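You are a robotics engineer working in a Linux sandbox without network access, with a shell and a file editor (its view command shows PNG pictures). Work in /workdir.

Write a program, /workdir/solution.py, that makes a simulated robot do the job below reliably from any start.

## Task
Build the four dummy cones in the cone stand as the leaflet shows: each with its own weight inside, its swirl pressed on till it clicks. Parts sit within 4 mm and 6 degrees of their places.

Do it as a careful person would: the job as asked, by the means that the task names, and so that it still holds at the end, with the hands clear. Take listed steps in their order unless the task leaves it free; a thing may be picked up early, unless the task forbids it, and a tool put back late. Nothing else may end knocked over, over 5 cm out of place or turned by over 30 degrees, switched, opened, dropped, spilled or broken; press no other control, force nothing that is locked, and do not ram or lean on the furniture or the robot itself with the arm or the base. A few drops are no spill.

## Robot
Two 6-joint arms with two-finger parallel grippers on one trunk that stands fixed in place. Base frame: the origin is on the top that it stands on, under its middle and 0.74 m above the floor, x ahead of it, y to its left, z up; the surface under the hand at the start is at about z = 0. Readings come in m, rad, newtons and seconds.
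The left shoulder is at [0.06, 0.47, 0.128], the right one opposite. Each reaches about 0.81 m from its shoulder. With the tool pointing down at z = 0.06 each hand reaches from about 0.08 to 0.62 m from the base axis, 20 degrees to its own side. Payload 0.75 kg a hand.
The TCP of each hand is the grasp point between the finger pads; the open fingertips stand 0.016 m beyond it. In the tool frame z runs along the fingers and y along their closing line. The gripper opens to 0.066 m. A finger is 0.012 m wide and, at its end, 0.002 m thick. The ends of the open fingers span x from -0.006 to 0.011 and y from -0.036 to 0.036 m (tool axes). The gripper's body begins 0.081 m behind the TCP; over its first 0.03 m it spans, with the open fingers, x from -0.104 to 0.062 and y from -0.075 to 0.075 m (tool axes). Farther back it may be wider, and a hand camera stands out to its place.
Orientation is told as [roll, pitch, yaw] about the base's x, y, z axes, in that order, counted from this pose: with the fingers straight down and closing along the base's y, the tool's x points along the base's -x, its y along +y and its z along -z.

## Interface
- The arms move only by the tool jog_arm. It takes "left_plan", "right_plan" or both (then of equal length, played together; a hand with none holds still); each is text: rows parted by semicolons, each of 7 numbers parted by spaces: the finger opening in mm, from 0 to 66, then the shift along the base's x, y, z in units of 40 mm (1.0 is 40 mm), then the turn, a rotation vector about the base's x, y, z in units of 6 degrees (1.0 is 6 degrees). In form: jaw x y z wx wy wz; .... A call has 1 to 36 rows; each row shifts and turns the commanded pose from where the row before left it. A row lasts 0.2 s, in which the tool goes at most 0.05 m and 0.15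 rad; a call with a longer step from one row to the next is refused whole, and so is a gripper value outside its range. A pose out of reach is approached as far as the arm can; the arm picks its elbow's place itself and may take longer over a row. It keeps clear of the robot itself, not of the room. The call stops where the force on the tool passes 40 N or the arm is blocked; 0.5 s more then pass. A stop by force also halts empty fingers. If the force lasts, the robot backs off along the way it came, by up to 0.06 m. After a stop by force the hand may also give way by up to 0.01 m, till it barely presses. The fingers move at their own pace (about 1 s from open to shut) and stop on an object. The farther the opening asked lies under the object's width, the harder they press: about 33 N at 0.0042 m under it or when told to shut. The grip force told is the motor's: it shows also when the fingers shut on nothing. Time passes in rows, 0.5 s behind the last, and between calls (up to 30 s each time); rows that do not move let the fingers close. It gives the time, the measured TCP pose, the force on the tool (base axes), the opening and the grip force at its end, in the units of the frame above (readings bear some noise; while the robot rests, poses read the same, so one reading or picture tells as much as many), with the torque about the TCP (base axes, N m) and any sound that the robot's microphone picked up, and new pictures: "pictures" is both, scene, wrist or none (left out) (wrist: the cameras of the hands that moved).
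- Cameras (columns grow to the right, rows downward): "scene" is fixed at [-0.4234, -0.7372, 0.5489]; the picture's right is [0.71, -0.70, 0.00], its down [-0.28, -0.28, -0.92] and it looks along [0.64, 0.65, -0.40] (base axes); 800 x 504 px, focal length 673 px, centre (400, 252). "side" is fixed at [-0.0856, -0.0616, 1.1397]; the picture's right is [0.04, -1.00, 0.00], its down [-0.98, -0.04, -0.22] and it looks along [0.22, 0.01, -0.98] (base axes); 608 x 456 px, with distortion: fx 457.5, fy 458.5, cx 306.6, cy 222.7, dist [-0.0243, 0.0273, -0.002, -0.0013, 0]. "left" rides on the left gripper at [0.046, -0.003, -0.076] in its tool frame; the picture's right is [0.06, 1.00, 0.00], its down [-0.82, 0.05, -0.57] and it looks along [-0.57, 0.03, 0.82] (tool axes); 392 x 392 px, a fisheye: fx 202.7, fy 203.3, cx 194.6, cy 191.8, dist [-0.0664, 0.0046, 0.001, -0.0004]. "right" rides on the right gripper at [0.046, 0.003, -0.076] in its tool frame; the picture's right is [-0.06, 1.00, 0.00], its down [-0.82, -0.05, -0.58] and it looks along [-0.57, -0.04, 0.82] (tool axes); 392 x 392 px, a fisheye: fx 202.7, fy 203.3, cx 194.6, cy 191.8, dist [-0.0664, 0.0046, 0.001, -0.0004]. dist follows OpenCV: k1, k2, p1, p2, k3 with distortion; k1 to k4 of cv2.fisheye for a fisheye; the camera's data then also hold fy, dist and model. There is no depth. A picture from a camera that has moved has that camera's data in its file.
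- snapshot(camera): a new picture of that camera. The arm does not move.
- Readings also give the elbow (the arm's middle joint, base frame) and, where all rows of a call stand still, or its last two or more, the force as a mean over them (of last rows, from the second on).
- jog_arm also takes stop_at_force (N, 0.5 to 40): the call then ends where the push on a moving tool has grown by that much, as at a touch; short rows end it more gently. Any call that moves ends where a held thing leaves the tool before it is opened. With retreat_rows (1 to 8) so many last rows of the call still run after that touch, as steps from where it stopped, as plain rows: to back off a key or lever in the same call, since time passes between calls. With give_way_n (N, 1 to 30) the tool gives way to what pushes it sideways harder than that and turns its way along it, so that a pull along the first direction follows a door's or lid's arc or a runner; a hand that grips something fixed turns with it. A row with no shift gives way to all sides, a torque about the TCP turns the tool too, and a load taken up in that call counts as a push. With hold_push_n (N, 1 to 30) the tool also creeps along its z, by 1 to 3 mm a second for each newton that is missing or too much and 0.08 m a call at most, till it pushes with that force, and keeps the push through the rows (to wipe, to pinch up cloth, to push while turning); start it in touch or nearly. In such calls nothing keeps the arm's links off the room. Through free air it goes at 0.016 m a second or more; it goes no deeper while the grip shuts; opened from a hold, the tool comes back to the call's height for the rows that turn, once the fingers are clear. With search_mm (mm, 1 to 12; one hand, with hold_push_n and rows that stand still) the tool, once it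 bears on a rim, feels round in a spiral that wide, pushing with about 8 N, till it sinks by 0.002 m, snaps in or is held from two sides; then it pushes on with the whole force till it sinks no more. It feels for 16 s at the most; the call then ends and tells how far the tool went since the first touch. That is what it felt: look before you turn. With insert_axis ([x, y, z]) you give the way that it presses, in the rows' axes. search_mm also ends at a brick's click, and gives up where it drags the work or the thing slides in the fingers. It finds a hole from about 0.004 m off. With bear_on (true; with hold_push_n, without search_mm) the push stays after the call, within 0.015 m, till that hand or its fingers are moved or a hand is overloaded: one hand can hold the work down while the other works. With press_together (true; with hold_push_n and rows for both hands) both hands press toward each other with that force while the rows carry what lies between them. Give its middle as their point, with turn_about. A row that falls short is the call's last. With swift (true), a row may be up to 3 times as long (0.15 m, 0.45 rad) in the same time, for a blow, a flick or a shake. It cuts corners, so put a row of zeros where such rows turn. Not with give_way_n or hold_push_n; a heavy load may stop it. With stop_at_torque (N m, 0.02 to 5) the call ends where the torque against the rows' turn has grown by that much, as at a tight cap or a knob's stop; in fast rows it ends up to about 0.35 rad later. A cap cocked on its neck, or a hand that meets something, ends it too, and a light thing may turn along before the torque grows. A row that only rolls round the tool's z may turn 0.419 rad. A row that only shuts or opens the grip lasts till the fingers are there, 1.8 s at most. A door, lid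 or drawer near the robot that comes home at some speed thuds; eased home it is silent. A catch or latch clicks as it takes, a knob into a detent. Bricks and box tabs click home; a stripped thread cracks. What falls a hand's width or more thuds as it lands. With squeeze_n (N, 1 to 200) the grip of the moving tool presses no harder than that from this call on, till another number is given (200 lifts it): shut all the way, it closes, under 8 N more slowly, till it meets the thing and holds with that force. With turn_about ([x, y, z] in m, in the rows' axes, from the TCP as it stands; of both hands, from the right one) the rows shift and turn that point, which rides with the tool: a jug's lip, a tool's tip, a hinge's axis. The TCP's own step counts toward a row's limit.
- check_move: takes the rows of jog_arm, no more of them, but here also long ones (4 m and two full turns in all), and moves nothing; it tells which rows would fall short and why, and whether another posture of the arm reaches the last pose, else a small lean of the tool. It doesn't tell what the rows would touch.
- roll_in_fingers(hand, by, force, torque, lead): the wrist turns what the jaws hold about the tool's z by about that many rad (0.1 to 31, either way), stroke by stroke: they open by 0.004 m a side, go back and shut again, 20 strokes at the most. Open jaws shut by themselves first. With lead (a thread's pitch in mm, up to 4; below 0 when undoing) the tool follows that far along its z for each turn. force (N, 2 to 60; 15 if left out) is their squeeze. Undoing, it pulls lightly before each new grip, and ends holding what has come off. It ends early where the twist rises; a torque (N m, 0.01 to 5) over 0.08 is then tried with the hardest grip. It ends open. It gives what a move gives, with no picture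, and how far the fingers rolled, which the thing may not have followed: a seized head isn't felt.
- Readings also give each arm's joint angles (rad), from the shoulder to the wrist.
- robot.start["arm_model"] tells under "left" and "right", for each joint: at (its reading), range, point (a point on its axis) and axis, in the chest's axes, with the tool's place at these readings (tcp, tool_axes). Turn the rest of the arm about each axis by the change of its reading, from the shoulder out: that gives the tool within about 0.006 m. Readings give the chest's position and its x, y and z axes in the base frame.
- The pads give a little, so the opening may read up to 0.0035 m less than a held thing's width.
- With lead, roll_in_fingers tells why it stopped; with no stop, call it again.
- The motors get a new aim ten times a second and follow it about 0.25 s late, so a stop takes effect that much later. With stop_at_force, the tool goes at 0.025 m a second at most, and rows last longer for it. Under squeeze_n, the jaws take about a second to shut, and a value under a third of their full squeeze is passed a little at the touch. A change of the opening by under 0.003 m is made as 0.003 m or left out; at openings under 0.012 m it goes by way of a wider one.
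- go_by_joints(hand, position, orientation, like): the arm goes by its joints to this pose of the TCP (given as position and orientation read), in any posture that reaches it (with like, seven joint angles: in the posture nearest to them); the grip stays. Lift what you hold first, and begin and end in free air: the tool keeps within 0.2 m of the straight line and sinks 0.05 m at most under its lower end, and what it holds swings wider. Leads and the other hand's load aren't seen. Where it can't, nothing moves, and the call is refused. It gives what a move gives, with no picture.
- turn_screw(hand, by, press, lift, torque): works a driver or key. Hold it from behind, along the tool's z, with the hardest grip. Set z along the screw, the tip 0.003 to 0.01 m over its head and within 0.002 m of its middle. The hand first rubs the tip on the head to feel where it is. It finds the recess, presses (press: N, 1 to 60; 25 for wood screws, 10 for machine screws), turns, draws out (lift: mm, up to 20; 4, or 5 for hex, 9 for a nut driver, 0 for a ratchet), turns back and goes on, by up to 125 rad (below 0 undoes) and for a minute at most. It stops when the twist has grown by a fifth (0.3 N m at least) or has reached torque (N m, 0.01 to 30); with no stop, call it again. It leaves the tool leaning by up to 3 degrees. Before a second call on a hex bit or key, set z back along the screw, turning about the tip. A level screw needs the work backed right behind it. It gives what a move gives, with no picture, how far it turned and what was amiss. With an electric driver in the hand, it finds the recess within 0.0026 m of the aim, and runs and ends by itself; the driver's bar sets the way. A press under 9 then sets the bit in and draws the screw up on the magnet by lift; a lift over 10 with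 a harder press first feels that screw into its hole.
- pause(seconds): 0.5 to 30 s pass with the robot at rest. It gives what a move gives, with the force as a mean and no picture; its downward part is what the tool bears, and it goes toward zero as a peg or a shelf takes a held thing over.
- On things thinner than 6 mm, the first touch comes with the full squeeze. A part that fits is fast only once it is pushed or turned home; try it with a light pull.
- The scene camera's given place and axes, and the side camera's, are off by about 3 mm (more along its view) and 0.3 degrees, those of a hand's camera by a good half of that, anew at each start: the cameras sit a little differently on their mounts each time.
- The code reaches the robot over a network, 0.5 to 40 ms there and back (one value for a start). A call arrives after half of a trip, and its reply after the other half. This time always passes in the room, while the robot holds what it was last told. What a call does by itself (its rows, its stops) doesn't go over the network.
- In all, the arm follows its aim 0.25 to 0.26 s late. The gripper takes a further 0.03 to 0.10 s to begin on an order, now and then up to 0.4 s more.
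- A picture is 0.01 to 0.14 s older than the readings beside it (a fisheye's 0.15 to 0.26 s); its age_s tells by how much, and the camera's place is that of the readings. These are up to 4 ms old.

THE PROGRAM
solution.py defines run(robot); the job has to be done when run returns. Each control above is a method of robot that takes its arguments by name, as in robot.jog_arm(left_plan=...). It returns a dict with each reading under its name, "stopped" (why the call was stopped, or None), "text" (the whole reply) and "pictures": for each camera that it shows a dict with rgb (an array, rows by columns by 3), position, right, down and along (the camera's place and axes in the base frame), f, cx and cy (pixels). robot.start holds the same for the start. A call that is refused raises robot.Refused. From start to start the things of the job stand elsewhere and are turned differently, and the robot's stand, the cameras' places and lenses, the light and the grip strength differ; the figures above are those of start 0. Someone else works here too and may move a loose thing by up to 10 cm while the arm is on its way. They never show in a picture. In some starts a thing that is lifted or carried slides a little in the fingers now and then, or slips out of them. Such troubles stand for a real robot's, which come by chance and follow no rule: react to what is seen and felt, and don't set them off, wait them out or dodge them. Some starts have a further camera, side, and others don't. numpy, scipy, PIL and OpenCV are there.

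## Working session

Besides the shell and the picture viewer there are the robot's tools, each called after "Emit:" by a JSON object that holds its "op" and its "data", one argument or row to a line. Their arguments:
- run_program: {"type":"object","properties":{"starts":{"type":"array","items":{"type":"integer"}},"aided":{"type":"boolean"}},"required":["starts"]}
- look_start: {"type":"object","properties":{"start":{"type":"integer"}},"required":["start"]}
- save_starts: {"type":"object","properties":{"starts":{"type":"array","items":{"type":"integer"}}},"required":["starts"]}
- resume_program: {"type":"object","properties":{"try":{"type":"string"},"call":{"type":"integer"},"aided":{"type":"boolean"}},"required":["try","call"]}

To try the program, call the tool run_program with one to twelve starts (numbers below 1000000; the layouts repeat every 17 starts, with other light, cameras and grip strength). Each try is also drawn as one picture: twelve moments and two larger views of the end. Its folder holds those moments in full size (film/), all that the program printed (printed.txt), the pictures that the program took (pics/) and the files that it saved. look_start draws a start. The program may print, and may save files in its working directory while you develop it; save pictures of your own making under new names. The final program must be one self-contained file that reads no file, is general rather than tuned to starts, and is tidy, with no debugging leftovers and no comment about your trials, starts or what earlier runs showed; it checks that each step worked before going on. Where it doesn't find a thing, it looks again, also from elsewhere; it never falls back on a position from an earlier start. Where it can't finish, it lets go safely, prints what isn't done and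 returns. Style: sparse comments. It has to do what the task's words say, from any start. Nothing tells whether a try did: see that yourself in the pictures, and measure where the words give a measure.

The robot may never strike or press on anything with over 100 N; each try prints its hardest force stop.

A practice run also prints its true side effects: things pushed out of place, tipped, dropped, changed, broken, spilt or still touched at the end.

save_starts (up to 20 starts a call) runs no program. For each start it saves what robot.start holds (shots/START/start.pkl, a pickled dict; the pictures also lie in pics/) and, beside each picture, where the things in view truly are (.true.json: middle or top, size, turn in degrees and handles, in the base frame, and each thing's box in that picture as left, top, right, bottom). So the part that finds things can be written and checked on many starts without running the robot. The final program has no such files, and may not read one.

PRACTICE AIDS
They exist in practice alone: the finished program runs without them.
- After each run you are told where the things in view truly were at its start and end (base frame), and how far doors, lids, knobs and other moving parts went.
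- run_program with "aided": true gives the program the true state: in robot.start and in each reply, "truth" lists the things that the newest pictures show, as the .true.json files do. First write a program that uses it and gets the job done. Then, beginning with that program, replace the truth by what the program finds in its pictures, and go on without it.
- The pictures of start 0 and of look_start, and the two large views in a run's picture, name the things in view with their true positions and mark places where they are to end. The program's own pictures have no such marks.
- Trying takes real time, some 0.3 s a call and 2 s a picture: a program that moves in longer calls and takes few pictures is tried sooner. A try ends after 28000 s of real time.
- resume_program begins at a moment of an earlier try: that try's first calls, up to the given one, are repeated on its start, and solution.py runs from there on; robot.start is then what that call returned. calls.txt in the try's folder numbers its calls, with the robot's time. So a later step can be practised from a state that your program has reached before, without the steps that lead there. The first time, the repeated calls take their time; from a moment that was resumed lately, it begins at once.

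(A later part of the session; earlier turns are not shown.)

```bash
cd /workdir && wc -l src/*.py && cat src/a_geometry.py src/b_picture.py
```

```text
  242 src/a_geometry.py
  283 src/b_picture.py
  221 src/c_arm.py
  399 src/d_world.py
  135 src/dd_hunt.py
  182 src/e_plan.py
  422 src/f_job.py
 1884 total
"""Builds the four dummy cones in their stand: cones, then weights, then swirls."""
from collections import namedtuple
from itertools import product

import cv2
import numpy as np
from scipy.optimize import linear_sum_assignment

# The leaflet's build, from the stand's 30 g end to its 160 g end.
WEIGHTS = ("black", "blue", "brass", "steel")
SWIRLS = ("cream", "pink", "green", "brown")

# Parts are bodies of revolution: rows of (radius, height) in metres.
PROFILES = {
    "cone": np.array([[.0161, .001], [.0198, .046], [.0268, .0538], [.0273, .075]]),
    "weight": np.array([[.0088, .0005], [.0088, .0792]]),
    "brass": np.array([[.0088, .0005], [.0088, .02], [.0055, .0205], [.0055, .0595],
                       [.0088, .06], [.0088, .0792]]),
    "swirl": np.array([[.0215, 0], [.0225, .0076], [.0266, .0077], [.027, .022],
                       [.0243, .034], [.0174, .047], [.001, .07]]),
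}
CONE_HEIGHT, MOUTH_RADIUS = .076, .0233
STAND_TOP, HOLE_RADIUS, STAND_TO_WALL = .0405, .0194, .385
HOLES = (.12, .04, -.04, -.12)
RACK_TOP, RACK_FLOOR = .0187, .004
POCKETS = (.09, .03, -.03, -.09)
LEAFLET_HALF, LEAFLET_SLOPE = .21, np.array([.15, 0, .263])
BENCH = np.array([[-.14, -.66], [.72, .66]])

# Hue range in degrees and strength range of the log chroma, with the bench as grey.
COLOURS = {
    "cone": (45, 67, .27, 9), "brass": (67, 88, .40, 9), "blue": (-155, -105, .25, 9),
    "cream": (56, 88, .125, .30), "pink": (-40, 6, .20, 9), "green": (95, 135, .20, 9),
    "brown": (12, 45, .16, 9),
}
# Typical redness and yellowness of the parts, in the units of Picture.tone.
TINTS = {"cone": (0, 58, 97), "cream": (0, 16, 41), "pink": (0, 74, 23), "green": (0, -22, 44),
         "brown": (0, 28, 27)}
UP = np.array([0., 0., 1.])


class Setback(Exception):
    """A step did not work out and may be tried again."""


def unit(v):
    return v / (np.linalg.norm(v, axis=-1, keepdims=True) + 1e-12)


def wrapped(angle):
    return (angle + np.pi) % (2 * np.pi) - np.pi


def rotation(vector):
    return cv2.Rodrigues(np.array(vector, float))[0]


def pose(position=(0, 0, 0), turn=(0, 0, 0)):
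    T = np.eye(4)
    T[:3, :3], T[:3, 3] = rotation(turn), position
    return T


def flat_pose(x, y, yaw):
    return pose((x, y, 0), UP * yaw)


def inverse(T):
    return np.linalg.inv(T)


def carried(T, points):
    return np.asarray(points) @ T[:3, :3].T + T[:3, 3]


def nudged(T, twist, pivot=None):
    """T shifted by twist[:3] and turned by twist[3:] about the pivot, in base axes."""
    pivot = T[:3, 3] if pivot is None else pivot
    move = pose(turn=twist[3:])
    move[:3, 3] = pivot + twist[:3] - move[:3, :3] @ pivot
    return move @ T


def twist_between(A, B):
    return np.r_[B[:3, 3] - A[:3, 3], cv2.Rodrigues(B[:3, :3] @ A[:3, :3].T)[0].ravel()]


def raised(T, height):
    return pose(UP * height) @ T


def lean(T):
    return np.arccos(np.clip(T[2, 2], -1, 1))


def apart(A, B):
    return np.linalg.norm(A[:2, 3] - B[:2, 3])


def on_bench(points, margin=0.):
    return ((points[..., :2] > BENCH[0] + margin) & (points[..., :2] < BENCH[1] - margin)).all(-1)


# Edge models are arrays of rows (point, tangent) that run anticlockwise seen from above.
def circle(centre, radius, count):
    angle = (np.arange(count) + .5) * 2 * np.pi / count
    out = np.stack([np.cos(angle), np.sin(angle), 0 * angle], 1)
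    return np.hstack([np.array(centre) + radius * out, out[:, [1, 0, 2]] * (-1, 1, 1)])


def line(a, b, count, margin=0.):
    a, b = np.array(a, float), np.array(b, float)
    share = margin + (1 - 2 * margin) * (np.arange(count) + .5) / count
    return np.hstack([a + share[:, None] * (b - a), np.tile(unit(b - a), (count, 1))])


def rectangle(x0, x1, y0, y1, z, counts, margin=0.):
    corners = [(x0, y0, z), (x1, y0, z), (x1, y1, z), (x0, y1, z)]
    return np.vstack([line(corners[i], corners[(i + 1) % 4], counts[i % 2], margin)
                      for i in range(4)])


def carried_edges(T, edges):
    return np.hstack([carried(T, edges[:, :3]), edges[:, 3:] @ T[:3, :3].T])


def box_distance(points, low, high):
    beyond = np.maximum(np.array(low) - points, points - np.array(high))
    return np.linalg.norm(np.maximum(beyond, 0), axis=-1) + np.minimum(beyond.max(-1), 0)


def rays_hit(profile, eye, rays, limit=99., grow=0.):
    """Which rays, given in the body's frame, meet it within limit times their length."""
    r0, r1 = profile[:-1, :1] + grow, profile[1:, :1] + grow
    z0, z1 = profile[:-1, 1:], profile[1:, 1:]
    dz = np.where(abs(rays[:, 2]) < 1e-9, 1e-9, rays[:, 2])
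    ta, tb = (z0 - eye[2]) / dz, (z1 - eye[2]) / dz
    near, far = np.maximum(np.minimum(ta, tb), 0), np.minimum(np.maximum(ta, tb), limit)
    slope = (r1 - r0) / (z1 - z0)
    radius, spread = r0 + slope * (eye[2] - z0), slope * dz
    a = rays[:, 0] ** 2 + rays[:, 1] ** 2 - spread ** 2
    b = rays[:, :2] @ eye[:2] - radius * spread
    c = eye[:2] @ eye[:2] - radius ** 2
    inside = False
    for t in near, far, np.clip(-b / np.maximum(a, 1e-12), near, far):
        inside = inside | ((a * t + 2 * b) * t + c < 0)
    return (inside & (near < far)).any(0)


SWATCHES = [np.array([-.0423, y + .0229, STAND_TOP]) for y in HOLES]
STAND_EDGES = np.vstack(
    [rectangle(-.0554, .0346, -.166, .166, STAND_TOP, (8, 30)),
     line((-.0311, -.155, STAND_TOP), (-.0311, .155, STAND_TOP), 20)]
    + [circle((0, y, STAND_TOP), HOLE_RADIUS, 20) for y in HOLES]
    + [rectangle(x - .0067, x + .0067, y - .0067, y + .0067, z, (3, 3), .15)
       for x, y, z in SWATCHES])
RACK_EDGES = rectangle(-.0182, .0182, -.1079, .1079, RACK_TOP, (5, 20), .05)


def finger_section(opening, z):
    """Corners of both fingers' cross-sections at a height of the tool frame."""
    back = min(.0174 - z, .06)
    xs = (-.0012 - .171 * back, .009 + .2 * back)
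    ys = (opening / 2, opening / 2 + .0025 + .48 * back)
    return np.array([[(x, side * y, z) for x in xs for y in ys] for side in (1, -1)])


def finger_edges(opening):
    y = opening / 2
    edges = np.vstack([line((-.0124, y, -.048), (-.0012, y, .0174), 16, .04),
                       line((-.0012, y, .0174), (.0085, y, .0174), 8, .15),
                       line((.0095, y, .016), (.022, y, -.024), 14, .08)])
    return np.vstack([edges, edges * (1, -1, 1, -1, 1, -1)])


class Part:
    """A cone, weight or swirl; its pose has the origin at its foot and z along its axis.

    Its place is "bench" (standing), "rack", "stand", "hand" or "astray" (anywhere else).
    """

    def __init__(self, name, T, place="bench"):
        self.name, self.pose, self.place = name, T, place
        self.kind = "weight" if name in WEIGHTS else "swirl" if name in SWIRLS else "cone"
        self.profile = PROFILES.get(name, PROFILES[self.kind])
        self.radius, self.height = self.profile.max(0)
        self.slot, self.home = None, False
        self.doubt, self.seen_in = 1., None
        self.failed_grips, self.legs = [], 0

    @property
    def middle(self):
        return carried(self.pose, UP * self.height / 2)

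    @property
    def upright(self):
        return lean(self.pose) < .15

    @property
    def frame(self):
        return pose(self.pose[:3, 3]) if self.upright else self.pose

    def resting(self, slant):
        """The pose in which it leans by slant and just touches the bench near the origin."""
        sine, cosine = np.sin(slant), np.cos(slant)
        lowest = min(0, (self.profile @ (-abs(sine), cosine)).min())
        return pose((-sine * self.height / 2, 0, -lowest), (0, slant, 0))

    def covers(self, eye, rays, limit=99., grow=0.):
        R = self.pose[:3, :3]
        return rays_hit(self.profile, (eye - self.pose[:3, 3]) @ R, rays @ R, limit, grow)

    def distance(self, points):
        local = (points - self.pose[:3, 3]) @ self.pose[:3, :3]
        z = local[..., 2]
        radial = np.hypot(local[..., 0], local[..., 1]) - np.interp(z, *self.profile.T[::-1])
        axial = np.maximum(-z, z - self.height)
        return (np.hypot(np.maximum(radial, 0), np.maximum(axial, 0))
                + np.minimum(np.maximum(radial, axial), 0))

    def edges(self, eye):
        """The edges seen from the eye, and which of them belong to the outline."""
        eye = carried(inverse(self.pose), eye)
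        count = 20 if self.kind == "weight" else 40
        pieces = [circle(UP * z, r, count) for r, z in self.profile if r > .003]
        bearing, distance = np.arctan2(eye[1], eye[0]), np.hypot(*eye[:2]) + 1e-9
        for (r0, z0), (r1, z1) in zip(self.profile[:-1], self.profile[1:]):
            cosine = (r0 + (r1 - r0) / (z1 - z0) * (eye[2] - z0)) / distance
            if abs(cosine) < .98 and z1 - z0 > .005:
                for angle in bearing + np.arccos(cosine) * np.array([1, -1]):
                    out = np.array([np.cos(angle), np.sin(angle), 0])
                    pieces.append(line(out * r0 + UP * z0, out * r1 + UP * z1,
                                       int(3 + (z1 - z0) / .008)))
        edges = np.vstack(pieces)
        edges = edges[~rays_hit(self.profile, eye, edges[:, :3] - eye, grow=-1e-4)]
        outline = len(edges)
        if eye[2] > self.height + .01 and self.kind == "cone":
            edges = np.vstack([edges, circle(UP * .0753, MOUTH_RADIUS, count)])
        if eye[2] > self.height + .01 and self.kind == "weight":
            top = circle(UP * self.height, self.radius - .0004, count)
            edges = np.vstack([edges, top[top[:, :2] @ eye[:2] > 0]])
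        return carried_edges(self.pose, edges), np.arange(len(edges)) < outline


SWEEP_CELL = .004
SWEEP_X, SWEEP_Y = (np.arange(low, high, SWEEP_CELL) for low, high in BENCH.T)
SWEEP_YAW = np.radians(np.arange(-30, 31, 2))


def peaks(scores, count):
    """The best (x, y, yaw) of a sweep."""
    scores, best = scores.copy(), []
    for _ in range(count):
        k, i, j = np.unravel_index(scores.argmax(), scores.shape)
        best.append(np.array([SWEEP_X[i], SWEEP_Y[j], SWEEP_YAW[k]]))
        scores[:, max(i - 3, 0):i + 4, max(j - 3, 0):j + 4] = 0
    return best


class Picture:
    """A camera picture with its pose, its colour classes and an edge finder."""

    lens_rays = {}

    def __init__(self, data):
        self.rgb = np.asarray(data["rgb"], np.float32)
        self.size = self.rgb.shape[:2]
        self.focal = np.array([data["f"], data.get("fy", data["f"])])
        self.fisheye = data.get("model") == "fisheye"
        self.centre = np.array([data["cx"], data["cy"]]) + .3
        self.dist = np.r_[data.get("dist", ()), np.zeros(5)][:5]
        u, _, v = np.linalg.svd(np.array([data["right"], data["down"], data["along"]]).T)
        self.pose = pose(data["position"])
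        self.pose[:3, :3] = u @ v
        lens = (self.size, *self.focal, *self.centre, *self.dist)
        if lens not in self.lens_rays:
            self.lens_rays[lens] = self.unproject()
        self.rays = self.lens_rays[lens]
        self.clear, self.changed = np.zeros(self.size, np.uint8), np.zeros(self.size, bool)
        if self.fisheye:
            cv2.circle(self.clear, tuple(map(int, self.centre)), int(.98 * self.focal[0]), 1, -1)
        else:
            self.clear[:] = 1

    @property
    def eye(self):
        return self.pose[:3, 3]

    def unproject(self):
        rows, columns = np.indices(self.size)
        pixels = np.stack([columns, rows], -1)
        guess = (pixels - self.centre) / self.focal
        for _ in range(6):
            if self.fisheye:
                angle = np.linalg.norm(guess, axis=-1, keepdims=True)
                rays = np.concatenate([unit(guess) * np.sin(angle), np.cos(angle)], -1)
            else:
                rays = unit(np.concatenate([guess, np.ones((*self.size, 1))], -1))
            guess = guess + (pixels - self.through_lens(rays)) / self.focal
        return rays

    def through_lens(self, local):
        k = self.dist
        if self.fisheye:
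            angle = np.arctan2(np.hypot(local[..., :1], local[..., 1:2]), local[..., 2:])
            bent = angle * np.polyval([k[3], k[2], k[1], k[0], 1], np.minimum(angle, 1.6) ** 2)
            return unit(local[..., :2]) * bent * self.focal + self.centre
        flat = np.clip(local[..., :2] / np.maximum(local[..., 2:], 1e-6), -2, 2)
        r2 = (flat ** 2).sum(-1, keepdims=True)
        skew = k[[3, 2]]
        gain = np.polyval([k[4], k[1], k[0], 1], r2) + 2 * (flat * skew).sum(-1, keepdims=True)
        return (flat * gain + r2 * skew) * self.focal + self.centre

    def project(self, points):
        return self.through_lens((points - self.eye) @ self.pose[:3, :3])

    def rays_at(self, rows, columns):
        return self.rays[rows, columns] @ self.pose[:3, :3].T

    def at_height(self, rays, z):
        return self.eye + rays * (z - self.eye[2]) / np.minimum(rays[..., 2:], -1e-3)

    @staticmethod
    def sample(image, pixels):
        pixels = np.atleast_2d(pixels).astype(np.float32)
        grid = pixels if pixels.ndim == 3 else pixels[None]
        values = cv2.remap(image, grid, None, cv2.INTER_LINEAR)
        return values if pixels.ndim == 3 else values[0]

    def hide_gripper(self, tool, opening):
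        sections = np.array([self.project(carried(tool, finger_section(opening, z)))
                             for z in np.linspace(.0174, -.07, 9)])
        covered = np.zeros(self.size, np.uint8)
        for lower, upper in zip(sections[:-1], sections[1:]):
            for corners in np.concatenate([lower, upper], 1):
                cv2.fillConvexPoly(covered, cv2.convexHull(corners.round().astype(np.int32)), 1)
        covered[self.rays @ (self.pose[:3, :3].T @ tool[:3, :3] @ (.26, 0, 1)) < 0] = 1
        self.clear[cv2.dilate(covered, np.ones((3, 3))) > 0] = 0

    def balance(self):
        """Takes the bench for grey and works out tones and hues from that."""
        soft = cv2.GaussianBlur(self.rgb, (0, 0), .8) + 8
        ground = self.at_height(self.rays[::4, ::4] @ self.pose[:3, :3].T, 0)[..., :2]
        bench = ((ground > BENCH[0] + .1) & (ground < BENCH[1] - .2)).all(-1)
        samples = soft[::4, ::4]
        plain = ((self.clear[::4, ::4] > 0) & (samples.max(-1) < 1.3 * samples.min(-1))
                 & (samples.mean(-1) > 70))
        pool = next(samples[m] for m in (bench & plain, plain, plain | True) if m.sum() > 100)
        grey = np.median(pool / pool.mean(1, keepdims=True), 0) * np.median(pool.mean(1))
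        r, g, b = np.moveaxis(self.rgb * (140 / grey), -1, 0)
        self.tone = np.stack([(r + g + b) / 3, 1.5 * (r - g), 1.5 * ((r + g) / 2 - b)], -1)
        r, g, b = np.moveaxis(np.log(soft / grey), -1, 0)
        self.light = (r + g + b) / 3
        self.hue, self.chroma = np.degrees(np.arctan2(g - b, r - g)), np.hypot(g - b, r - g)

    def compare(self, earlier):
        """Marks where the brightness has changed since an earlier picture of this camera."""
        change = self.light - earlier.light
        self.changed = abs(change - np.median(change)) > .1

    def coloured(self, name):
        if name == "black":
            return (self.chroma < .16) & (self.light < -.6)
        if name == "steel":
            return (self.chroma < .125) & (self.light >= -.6)
        hue0, hue1, low, high = COLOURS[name]
        return (self.hue > hue0) & (self.hue <= hue1) & (self.chroma > low) & (self.chroma < high)

    def trace(self, edges):
        """Pixels and unit normals of model edges."""
        pixels = self.project(edges[:, :3])
        along = unit(self.project(edges[:, :3] + 1e-4 * edges[:, 3:]) - pixels)
        return pixels, along[:, ::-1] * (-1, 1)

    def slopes(self, points, normals):
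        """How many pixels a metre along each base axis moves the points along their normals."""
        shifted = self.project(points[:, None] + 1e-5 * np.eye(3))
        return ((shifted - self.project(points)[:, None]) * normals[:, None]).sum(-1) / 1e-5

    def find_edges(self, pixels, normals, reach, change=None):
        """The best edge within reach along each normal and its weight.

        Where change is not zero, the tone has to change that way along the normal.
        """
        steps = np.arange(-np.ceil(reach) - 1, np.ceil(reach) + 1.1, .5)
        track = pixels[:, None] + steps[:, None] * normals[:, None]
        aside = .7 * normals[:, None, ::-1] * (1, -1)
        tones = sum(self.sample(self.tone, track + k * aside) for k in (-1, 0, 1)) / 3
        gradient = tones[:, 2:] - tones[:, :-2]
        strength = np.linalg.norm(gradient, axis=2)
        before, here, after = strength[:, :-2], strength[:, 1:-1], strength[:, 2:]
        clear = self.sample(self.clear, track) > 0
        peak = (here >= before) & (here > after) & (here > 4) & clear[:, :-4] & clear[:, 4:]
        if change is not None:
            peak &= (gradient[:, 1:-1] * change[:, None]).sum(-1) >= change.any(1)[:, None]
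        steps = steps[2:-2]
        score = peak * np.sqrt(here) * np.exp(-.5 * (steps / reach) ** 2)
        best = np.arange(len(pixels)), score.argmax(1)
        a, b, c = before[best], here[best], after[best]
        offset = steps[best[1]] + .25 * (a - c) / np.minimum(a - 2 * b + c, -1e-6)
        weight = peak[best] * np.minimum(b / 20, 1)
        return pixels + np.where(peak[best], offset, 0)[:, None] * normals, weight

    def sweep(self, contrasts):
        """Scores all flat poses for a pattern of (image, point, fainter point, weight)."""
        grid = np.stack(np.meshgrid(SWEEP_X, SWEEP_Y, [0.], indexing="ij"), -1)[:, :, 0]
        pad, maps = int(.3 / SWEEP_CELL), {}

        def shifted(image, point):
            key = id(image), round(point[2], 4)
            if key not in maps:
                pixels = self.project(grid + UP * point[2])
                view = np.where(self.sample(self.clear, pixels), self.sample(image, pixels), np.nan)
                maps[key] = np.pad(view, pad, constant_values=np.nan)
            i, j = np.round(point[:2] / SWEEP_CELL).astype(int) + pad
            return maps[key][i:i + len(SWEEP_X), j:j + len(SWEEP_Y)]

        scores = np.zeros((len(SWEEP_YAW), *grid.shape[:2]), np.float32)
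        for score, yaw in zip(scores, SWEEP_YAW):
            R = rotation(UP * yaw)
            for image, strong, faint, weight in contrasts:
                step = np.clip(shifted(image, R @ strong) - shifted(image, R @ faint), -1, 1)
                score += weight * np.where(np.isnan(step), 0, step)
        return scores / sum(contrast[3] for contrast in contrasts)

    def stand_guesses(self):
        blue, gold = (cv2.blur(self.coloured(name).astype(np.float32), (5, 5))
                      for name in ("blue", "brass"))
        light = cv2.blur(self.light, (3, 3)) / .3
        contrasts = []
        for aside in np.array([(.017, 0, 0), (-.017, 0, 0), (0, .017, 0), (0, -.017, 0)]):
            contrasts += [(blue, SWATCHES[1], SWATCHES[1] + aside, 2),
                          (gold, SWATCHES[2], SWATCHES[2] + aside, 2),
                          (light, SWATCHES[0] + .7 * aside, SWATCHES[0], 1)]
            contrasts += [(light, 1.6 * aside + (0, y, STAND_TOP),
                           .6 * aside + (0, y, STAND_TOP), .5) for y in HOLES]
        return peaks(self.sweep(contrasts), 3)

    def rack_guesses(self):
        marked = np.clip(np.maximum(self.chroma / .4, -self.light / .8), 0, 1)
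        light = self.light / .15
        contrasts = []
        for side in 1, -1:
            contrasts += [(marked, (0, y, z), (side * .03, y, z), 1)
                          for y in POCKETS for z in (.03, .08)]
            contrasts += [(light, (side * .013, y, RACK_TOP), (side * .025, y, RACK_TOP), 1)
                          for y in np.linspace(-.1, .1, 9)]
            contrasts += [(light, (side * .014, y, RACK_TOP), (side * .016, y * 1.12, RACK_TOP), 1)
                          for y in (.103, -.103)]
        return peaks(self.sweep(contrasts), 3)

    def leaflet_scores(self):
        paper = np.minimum(self.light, .3) / .2 + np.clip(self.tone[..., 2], -15, 15) / 15
        contrasts = [(paper, (.006, y, 0), (-.008, y, 0), 1) for y in np.linspace(-.2, .2, 15)]
        for side in 1, -1:
            for share in .05, .15, .3, .45, .6:
                rim = share * LEAFLET_SLOPE + (0, side * LEAFLET_HALF, 0)
                contrasts.append((paper, rim - (0, side * .004, 0), rim + (0, side * .01, 0), 1))
        for y in .135, 0, -.135:
            drawing = .22 * LEAFLET_SLOPE + (0, y, 0)
            contrasts.append((paper, drawing - .17 * LEAFLET_SLOPE, drawing, 1))
        return self.sweep(contrasts)

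    def around(self, point, radius, count=1500):
        """Rows, columns and rays of about count pixels that look near a point."""
        towards = (point - self.eye) @ self.pose[:3, :3]
        angle = np.arctan(radius / np.linalg.norm(towards))
        step = max(1, int(angle * self.focal[0] * np.sqrt(np.pi / count) + .5))
        rows, columns = np.nonzero(self.rays[::step, ::step] @ unit(towards) > np.cos(angle))
        rows, columns = rows * step, columns * step
        return rows, columns, self.rays_at(rows, columns)

    def detail(self):
        return cv2.GaussianBlur(self.light, (0, 0), .7) - cv2.GaussianBlur(self.light, (0, 0), 2.5)

    def texture(self, part):
        """Pixels well inside the part's outline, and the fine detail that they show."""
        rows, columns, rays = self.around(part.middle, .06, 6000)
        inside = part.covers(self.eye, rays, grow=-.003)
        inside &= cv2.erode(self.clear, np.ones((11, 11)))[rows, columns] > 0
        pixels = rows[inside], columns[inside]
        return pixels, self.detail()[pixels]

    def likeness(self, pixels, detail):
        _note('like', round(float(np.corrcoef(self.detail()[pixels], detail)[0, 1]), 2))  # DEV
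        return np.corrcoef(self.detail()[pixels], detail)[0, 1] if len(detail) > 50 else 0.

    def align(self, edges, spread, reaches, dark=None):
        """Shifts the camera till the edges match; dark holds a point on each one's dark side."""
        points, start, change = edges[:, :3], self.eye.copy(), None
        for reach in reaches:
            pixels, normals = self.trace(edges)
            if dark is not None:
                outward = np.sign(((pixels - self.project(dark)) * normals).sum(1))
                change = np.outer(outward, (.1, 0, 0))
            found, strength = self.find_edges(pixels, normals, reach, change)
            error, J = ((found - pixels) * normals).sum(1), -self.slopes(points, normals)
            step = np.zeros(3)
            for _ in range(5):
                weight = strength / (1 + ((error - J @ step) * 3 / reach) ** 2)
                step = np.linalg.solve(J.T @ (J * weight[:, None]) + np.eye(3) / spread ** 2,
                                       J.T @ (weight * error) - (self.eye - start) / spread ** 2)
            self.pose = pose(step) @ self.pose
        return np.mean((strength > 0) & (abs(error - J @ step) < 1))


def gathered(part, views):
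    """The votes within the part's silhouettes; views are rows of (eye, rays, votes)."""
    return sum(votes[part.covers(eye, rays)].sum() for eye, rays, votes in views)


def climb(part, views, moves, scales=(4, 2, 1)):
    """Moves the part by the given twists till its silhouettes gather the most votes."""
    best = gathered(part, views)
    for scale in scales:
        for move in [*moves, *-moves] * 2:
            for _ in range(8):
                before = part.pose
                part.pose = nudged(before, scale * move, part.middle)
                score = gathered(part, views)
                if score <= best:
                    part.pose = before
                    break
                best = score
    return best
```

```bash
cd /workdir && cat src/c_arm.py
```

```text
FINGERS_DOWN = np.diag([-1., 1., -1., 1.])
WIDE_OPEN = .066
# Per joint: how far it trails its aim when it moves (rad), and how stiff it is (N m / rad).
SLACK = np.array([.0015, .007, .004, .0007, .003, .0015])
SLACK_PER_METRE = np.array([0, .027, 0, 0, 0, 0])
STIFFNESS = np.array([150., 450., 450., 40., 100., 40.])
# Prior spread of an arm's errors: joint zeros, sag, base, flange, and the rest at one posture.
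ARM_SPREAD = np.r_[.015, .02, .02, .035, .035, .035, .02, .02,
                   [.002] * 3, [.003] * 3, [.001] * 3, [.004] * 3, [.0005] * 3, [.002] * 3]


class Arm:
    """One arm: its readings, its calibration and its moves, which are given as true poses."""

    def __init__(self, robot, side):
        self.robot, self.side = robot, side
        model = robot.start["arm_model"][side]
        points = np.array(model["point"] + [model["tcp"]]) + robot.start["chest position"]
        self.shoulder = points[1]
        self.outward = np.sign(self.shoulder[1])
        self.upper, self.fore, self.hand = np.linalg.norm(np.diff(points[[1, 3, 5, 7]], axis=0),
                                                          axis=1)
        self.errors = np.zeros(len(ARM_SPREAD))
        self.calibrated = False
        self.mount, self.mount_match = None, -1.
        self.lead = np.zeros(6)
        self.load = np.zeros(6)
        self.jaw = WIDE_OPEN
        self.held = self.hold = self.texture = None
        self.parked = self.clicked = False
        self.read(robot.start)
        self.aim = self.reading

    def read(self, reply):
        self.reply = reply
        roll, pitch, yaw = reply[self.side + "_orientation"]
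        self.reading = (pose(reply[self.side + "_position"], UP * yaw) @ pose(turn=(0, pitch, 0))
                        @ pose(turn=(roll, 0, 0)) @ FINGERS_DOWN)
        self.opening = reply[self.side + "_grip_width"]
        self.force = np.array(reply[self.side + "_wrist_force"])
        self.clicked |= any(sound in str(reply.get("heard")) for sound in ("snap", "click"))
        if self.held:
            self.held.pose = self.tool @ self.hold

    @property
    def tool(self):
        return self.true_pose(self.reading)

    def wrist(self, T):
        return T[..., :3, 3] - self.hand * T[..., :3, 2]

    def stretch(self, T):
        return np.linalg.norm(self.wrist(T) - self.shoulder, axis=-1)

    def bearing(self, point):
        return np.arctan2(point[..., 1] - self.shoulder[1], point[..., 0] - self.shoulder[0])

    def across(self, T):
        return unit(np.cross(UP, self.wrist(T) - self.shoulder))

    def forearm(self, T):
        out = unit(self.wrist(T) - self.shoulder)
        length = np.clip(self.stretch(T), .05, self.upper + self.fore - .002)[..., None]
        cosine = (self.fore ** 2 - self.upper ** 2 + length ** 2) / (2 * length * self.fore)
        return out * cosine - np.cross(out, self.across(T)) * np.sqrt(1 - cosine ** 2)

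    def bend(self, T):
        """The fingers' direction along the forearm, and square to it on the lower side."""
        forearm, fingers = self.forearm(T), T[..., :3, 2]
        return (fingers * forearm).sum(-1), (fingers * np.cross(self.across(T), forearm)).sum(-1)

    def roll(self, T):
        """The angle of the last joint."""
        hinge = np.cross(self.forearm(T), T[..., :3, 2])
        return np.arctan2((hinge * T[..., :3, 0]).sum(-1), (hinge * T[..., :3, 1]).sum(-1))

    def polar(self, T):
        """A tool pose as bearing, radius, height, two leans and the roll."""
        bearing = self.bearing(T[:3, 3])
        R = rotation(-UP * bearing) @ (T @ FINGERS_DOWN)[:3, :3]
        swing = unit(np.cross(UP, R[:, 2])) * lean(R)
        spun = rotation(-swing) @ R
        return np.r_[bearing, np.linalg.norm(T[:2, 3] - self.shoulder[:2]), T[2, 3], swing[:2],
                     np.arctan2(spun[1, 0], spun[0, 0])]

    def from_polar(self, values):
        bearing, radius, height, sideways, outward, roll = values
        return (pose(self.shoulder * (1, 1, 0), UP * bearing)
                @ pose((radius, 0, height), (sideways, outward, 0))
                @ pose(turn=UP * roll) @ FINGERS_DOWN)

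    def within_reach(self, T):
        """The pose with the fingers leaning outward or inward as far as is needed to reach it."""
        across = np.cross(unit((T[:3, 3] - self.shoulder) * (1, 1, 0)), UP)
        for _ in range(80):
            along, below = self.bend(T)
            outward = self.stretch(T) > REACH + .002 or along < -.53
            if not outward and below > .15:
                break
            T = nudged(T, np.r_[0, 0, 0, across * (.01 if outward else -.01)])
        return T

    def joints(self, T):
        """The six joints' axes and a point on each, for a tool pose."""
        wrist, across, forearm, fingers = self.wrist(T), self.across(T), self.forearm(T), T[:3, 2]
        elbow = wrist - self.fore * forearm
        return (np.array([UP, across, across, forearm, unit(np.cross(forearm, fingers)), fingers]),
                np.array([self.shoulder, self.shoulder, elbow, wrist, wrist, wrist]))

    def jacobian(self, T):
        axes, points = self.joints(T)
        return np.hstack([np.cross(axes, T[:3, 3] - points), axes]).T

    def true_pose(self, reading, errors=None, joints=None):
        errors = self.errors if errors is None else errors
        axes, points = joints or self.joints(reading)
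        offsets = errors[:6].copy()
        offsets[1:3] += errors[6:8] * np.linalg.norm((points[3] - points[1:3])[:, :2], axis=1)
        T = reading @ pose(errors[14:17], errors[17:20])
        for axis, point, offset in zip(axes[::-1], points[::-1], offsets[::-1]):
            T = nudged(T, np.concatenate([(0, 0, 0), axis * offset]), point)
        return nudged(nudged(T, errors[8:14], self.shoulder), errors[20:26])

    def reading_for(self, T):
        reading = T
        for _ in range(3):
            reading = nudged(reading, twist_between(self.true_pose(reading), T))
        return reading

    def plan_text(self, twists):
        rows = [np.r_[self.jaw * 1000, t[:3] / .04, np.degrees(t[3:]) / 6] for t in twists]
        return {self.side + "_plan": ";".join(" ".join("%.5f" % v for v in row) for row in rows)}

    def jog(self, twists, picture=False, **options):
        rows = []
        for twist in twists:
            count = int(max(np.linalg.norm(twist[:3]) / .049, np.linalg.norm(twist[3:]) / .147)) + 1
            rows += [twist / count] * count
        rows += [np.zeros(6)] * (2 if picture else 0)
        while rows:
            batch, rows = rows[:36], rows[36:]
            if picture and not rows:
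                options["pictures"] = "wrist"
            self.read(self.robot.jog_arm(**self.plan_text(batch), **options))
            if self.reply["stopped"] or "out of reach" in self.reply["text"]:
                self.aim, self.lead, self.load = self.reading, np.zeros(6), np.zeros(6)
                return False
        return True

    def move(self, path, touching=False, push=0., **options):
        """Follows true poses, leading each joint by its slack and by the give under a push.

        The move also makes up for the error at its start, but in touch not for that in height.
        """
        last = raised(self.reading, touching * (self.aim[2, 3] - self.reading[2, 3]))
        twists = []
        for T in path:
            aim = self.reading_for(T)
            twist, J = twist_between(last, aim), self.jacobian(aim)
            slack, load = SLACK + SLACK_PER_METRE * self.polar(aim)[1], J[2] * -push / STIFFNESS
            turns = np.linalg.solve(J, twist) + load - self.load
            lead = np.clip(self.lead + slack * (turns / .0018) ** 3, -slack, slack)
            twists.append(twist + J @ (lead - self.lead + load - self.load))
            last, self.lead, self.load = aim, lead, load
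        self.aim = last
        return self.jog(twists, **options)

    def straight(self, target, step=.02, touching=False):
        start = self.true_pose(self.aim if touching else self.reading)
        twist = twist_between(start, target)
        count = int(max(np.linalg.norm(twist[:3]) / step, np.linalg.norm(twist[3:]) / .08)) + 1
        return [nudged(start, twist * (i + 1) / count) for i in range(count)]

    def go(self, target, step=.02, touching=False, **options):
        return self.move(self.straight(target, step, touching), touching, **options)

    def settle(self, target, tolerance=.001, tip=0., tries=6):
        """Corrects the pose till the point tip metres below the tool is within tolerance."""
        for attempt in range(tries + 1):
            error = twist_between(self.tool, target)
            off = error[:3] + np.cross(error[3:], -UP * tip)
            _note('settle', attempt, off * 1e3, np.degrees(error[3:]))  # DEV
            if (np.linalg.norm(off * (1, 1, .6)) < tolerance
                    and np.linalg.norm(error[3:5]) < .015):
                return
            if attempt < tries and not self.go(target):
                raise Setback("the %s arm was stopped" % self.side)
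        if np.linalg.norm(off) > .004:
            raise Setback("the %s arm does not get to its place" % self.side)

    def lift(self, height, **options):
        steps = np.linspace(0, height, int(height / .008) + 2)[1:]
        return self.move([self.within_reach(raised(self.tool, h)) for h in steps], **options)

    def grips(self):
        return bool(self.held) and self.opening > 1.3 * self.held.radius

    def set_jaw(self, opening, **options):
        self.jaw = min(opening, WIDE_OPEN)
        return self.jog([np.zeros(6)] * 2, **options)

    def picture(self):
        """The hand camera's picture for the latest readings, posed as calibrated so far."""
        pictures = self.reply.get("pictures") or {}
        if self.side not in pictures:
            pictures = self.robot.snapshot(camera=self.side)["pictures"]
        self.reply = {**self.reply, "pictures": None}
        picture = Picture(pictures[self.side])
        picture.balance()
        if not self.calibrated and self.opening > .06:
            picture.pose = inverse(self.reading) @ picture.pose
            edges = finger_edges(self.opening)
            inside = edges[:, :3] * (0, 1, 0) + (.004, 0, -.01)
            match = picture.align(edges, .003, (14, 8, 4, 2, 2), inside)
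            if match > self.mount_match:
                self.mount, self.mount_match = picture.pose, match
        picture.pose = self.tool @ self.mount
        picture.hide_gripper(self.tool, self.opening)
        return picture
```

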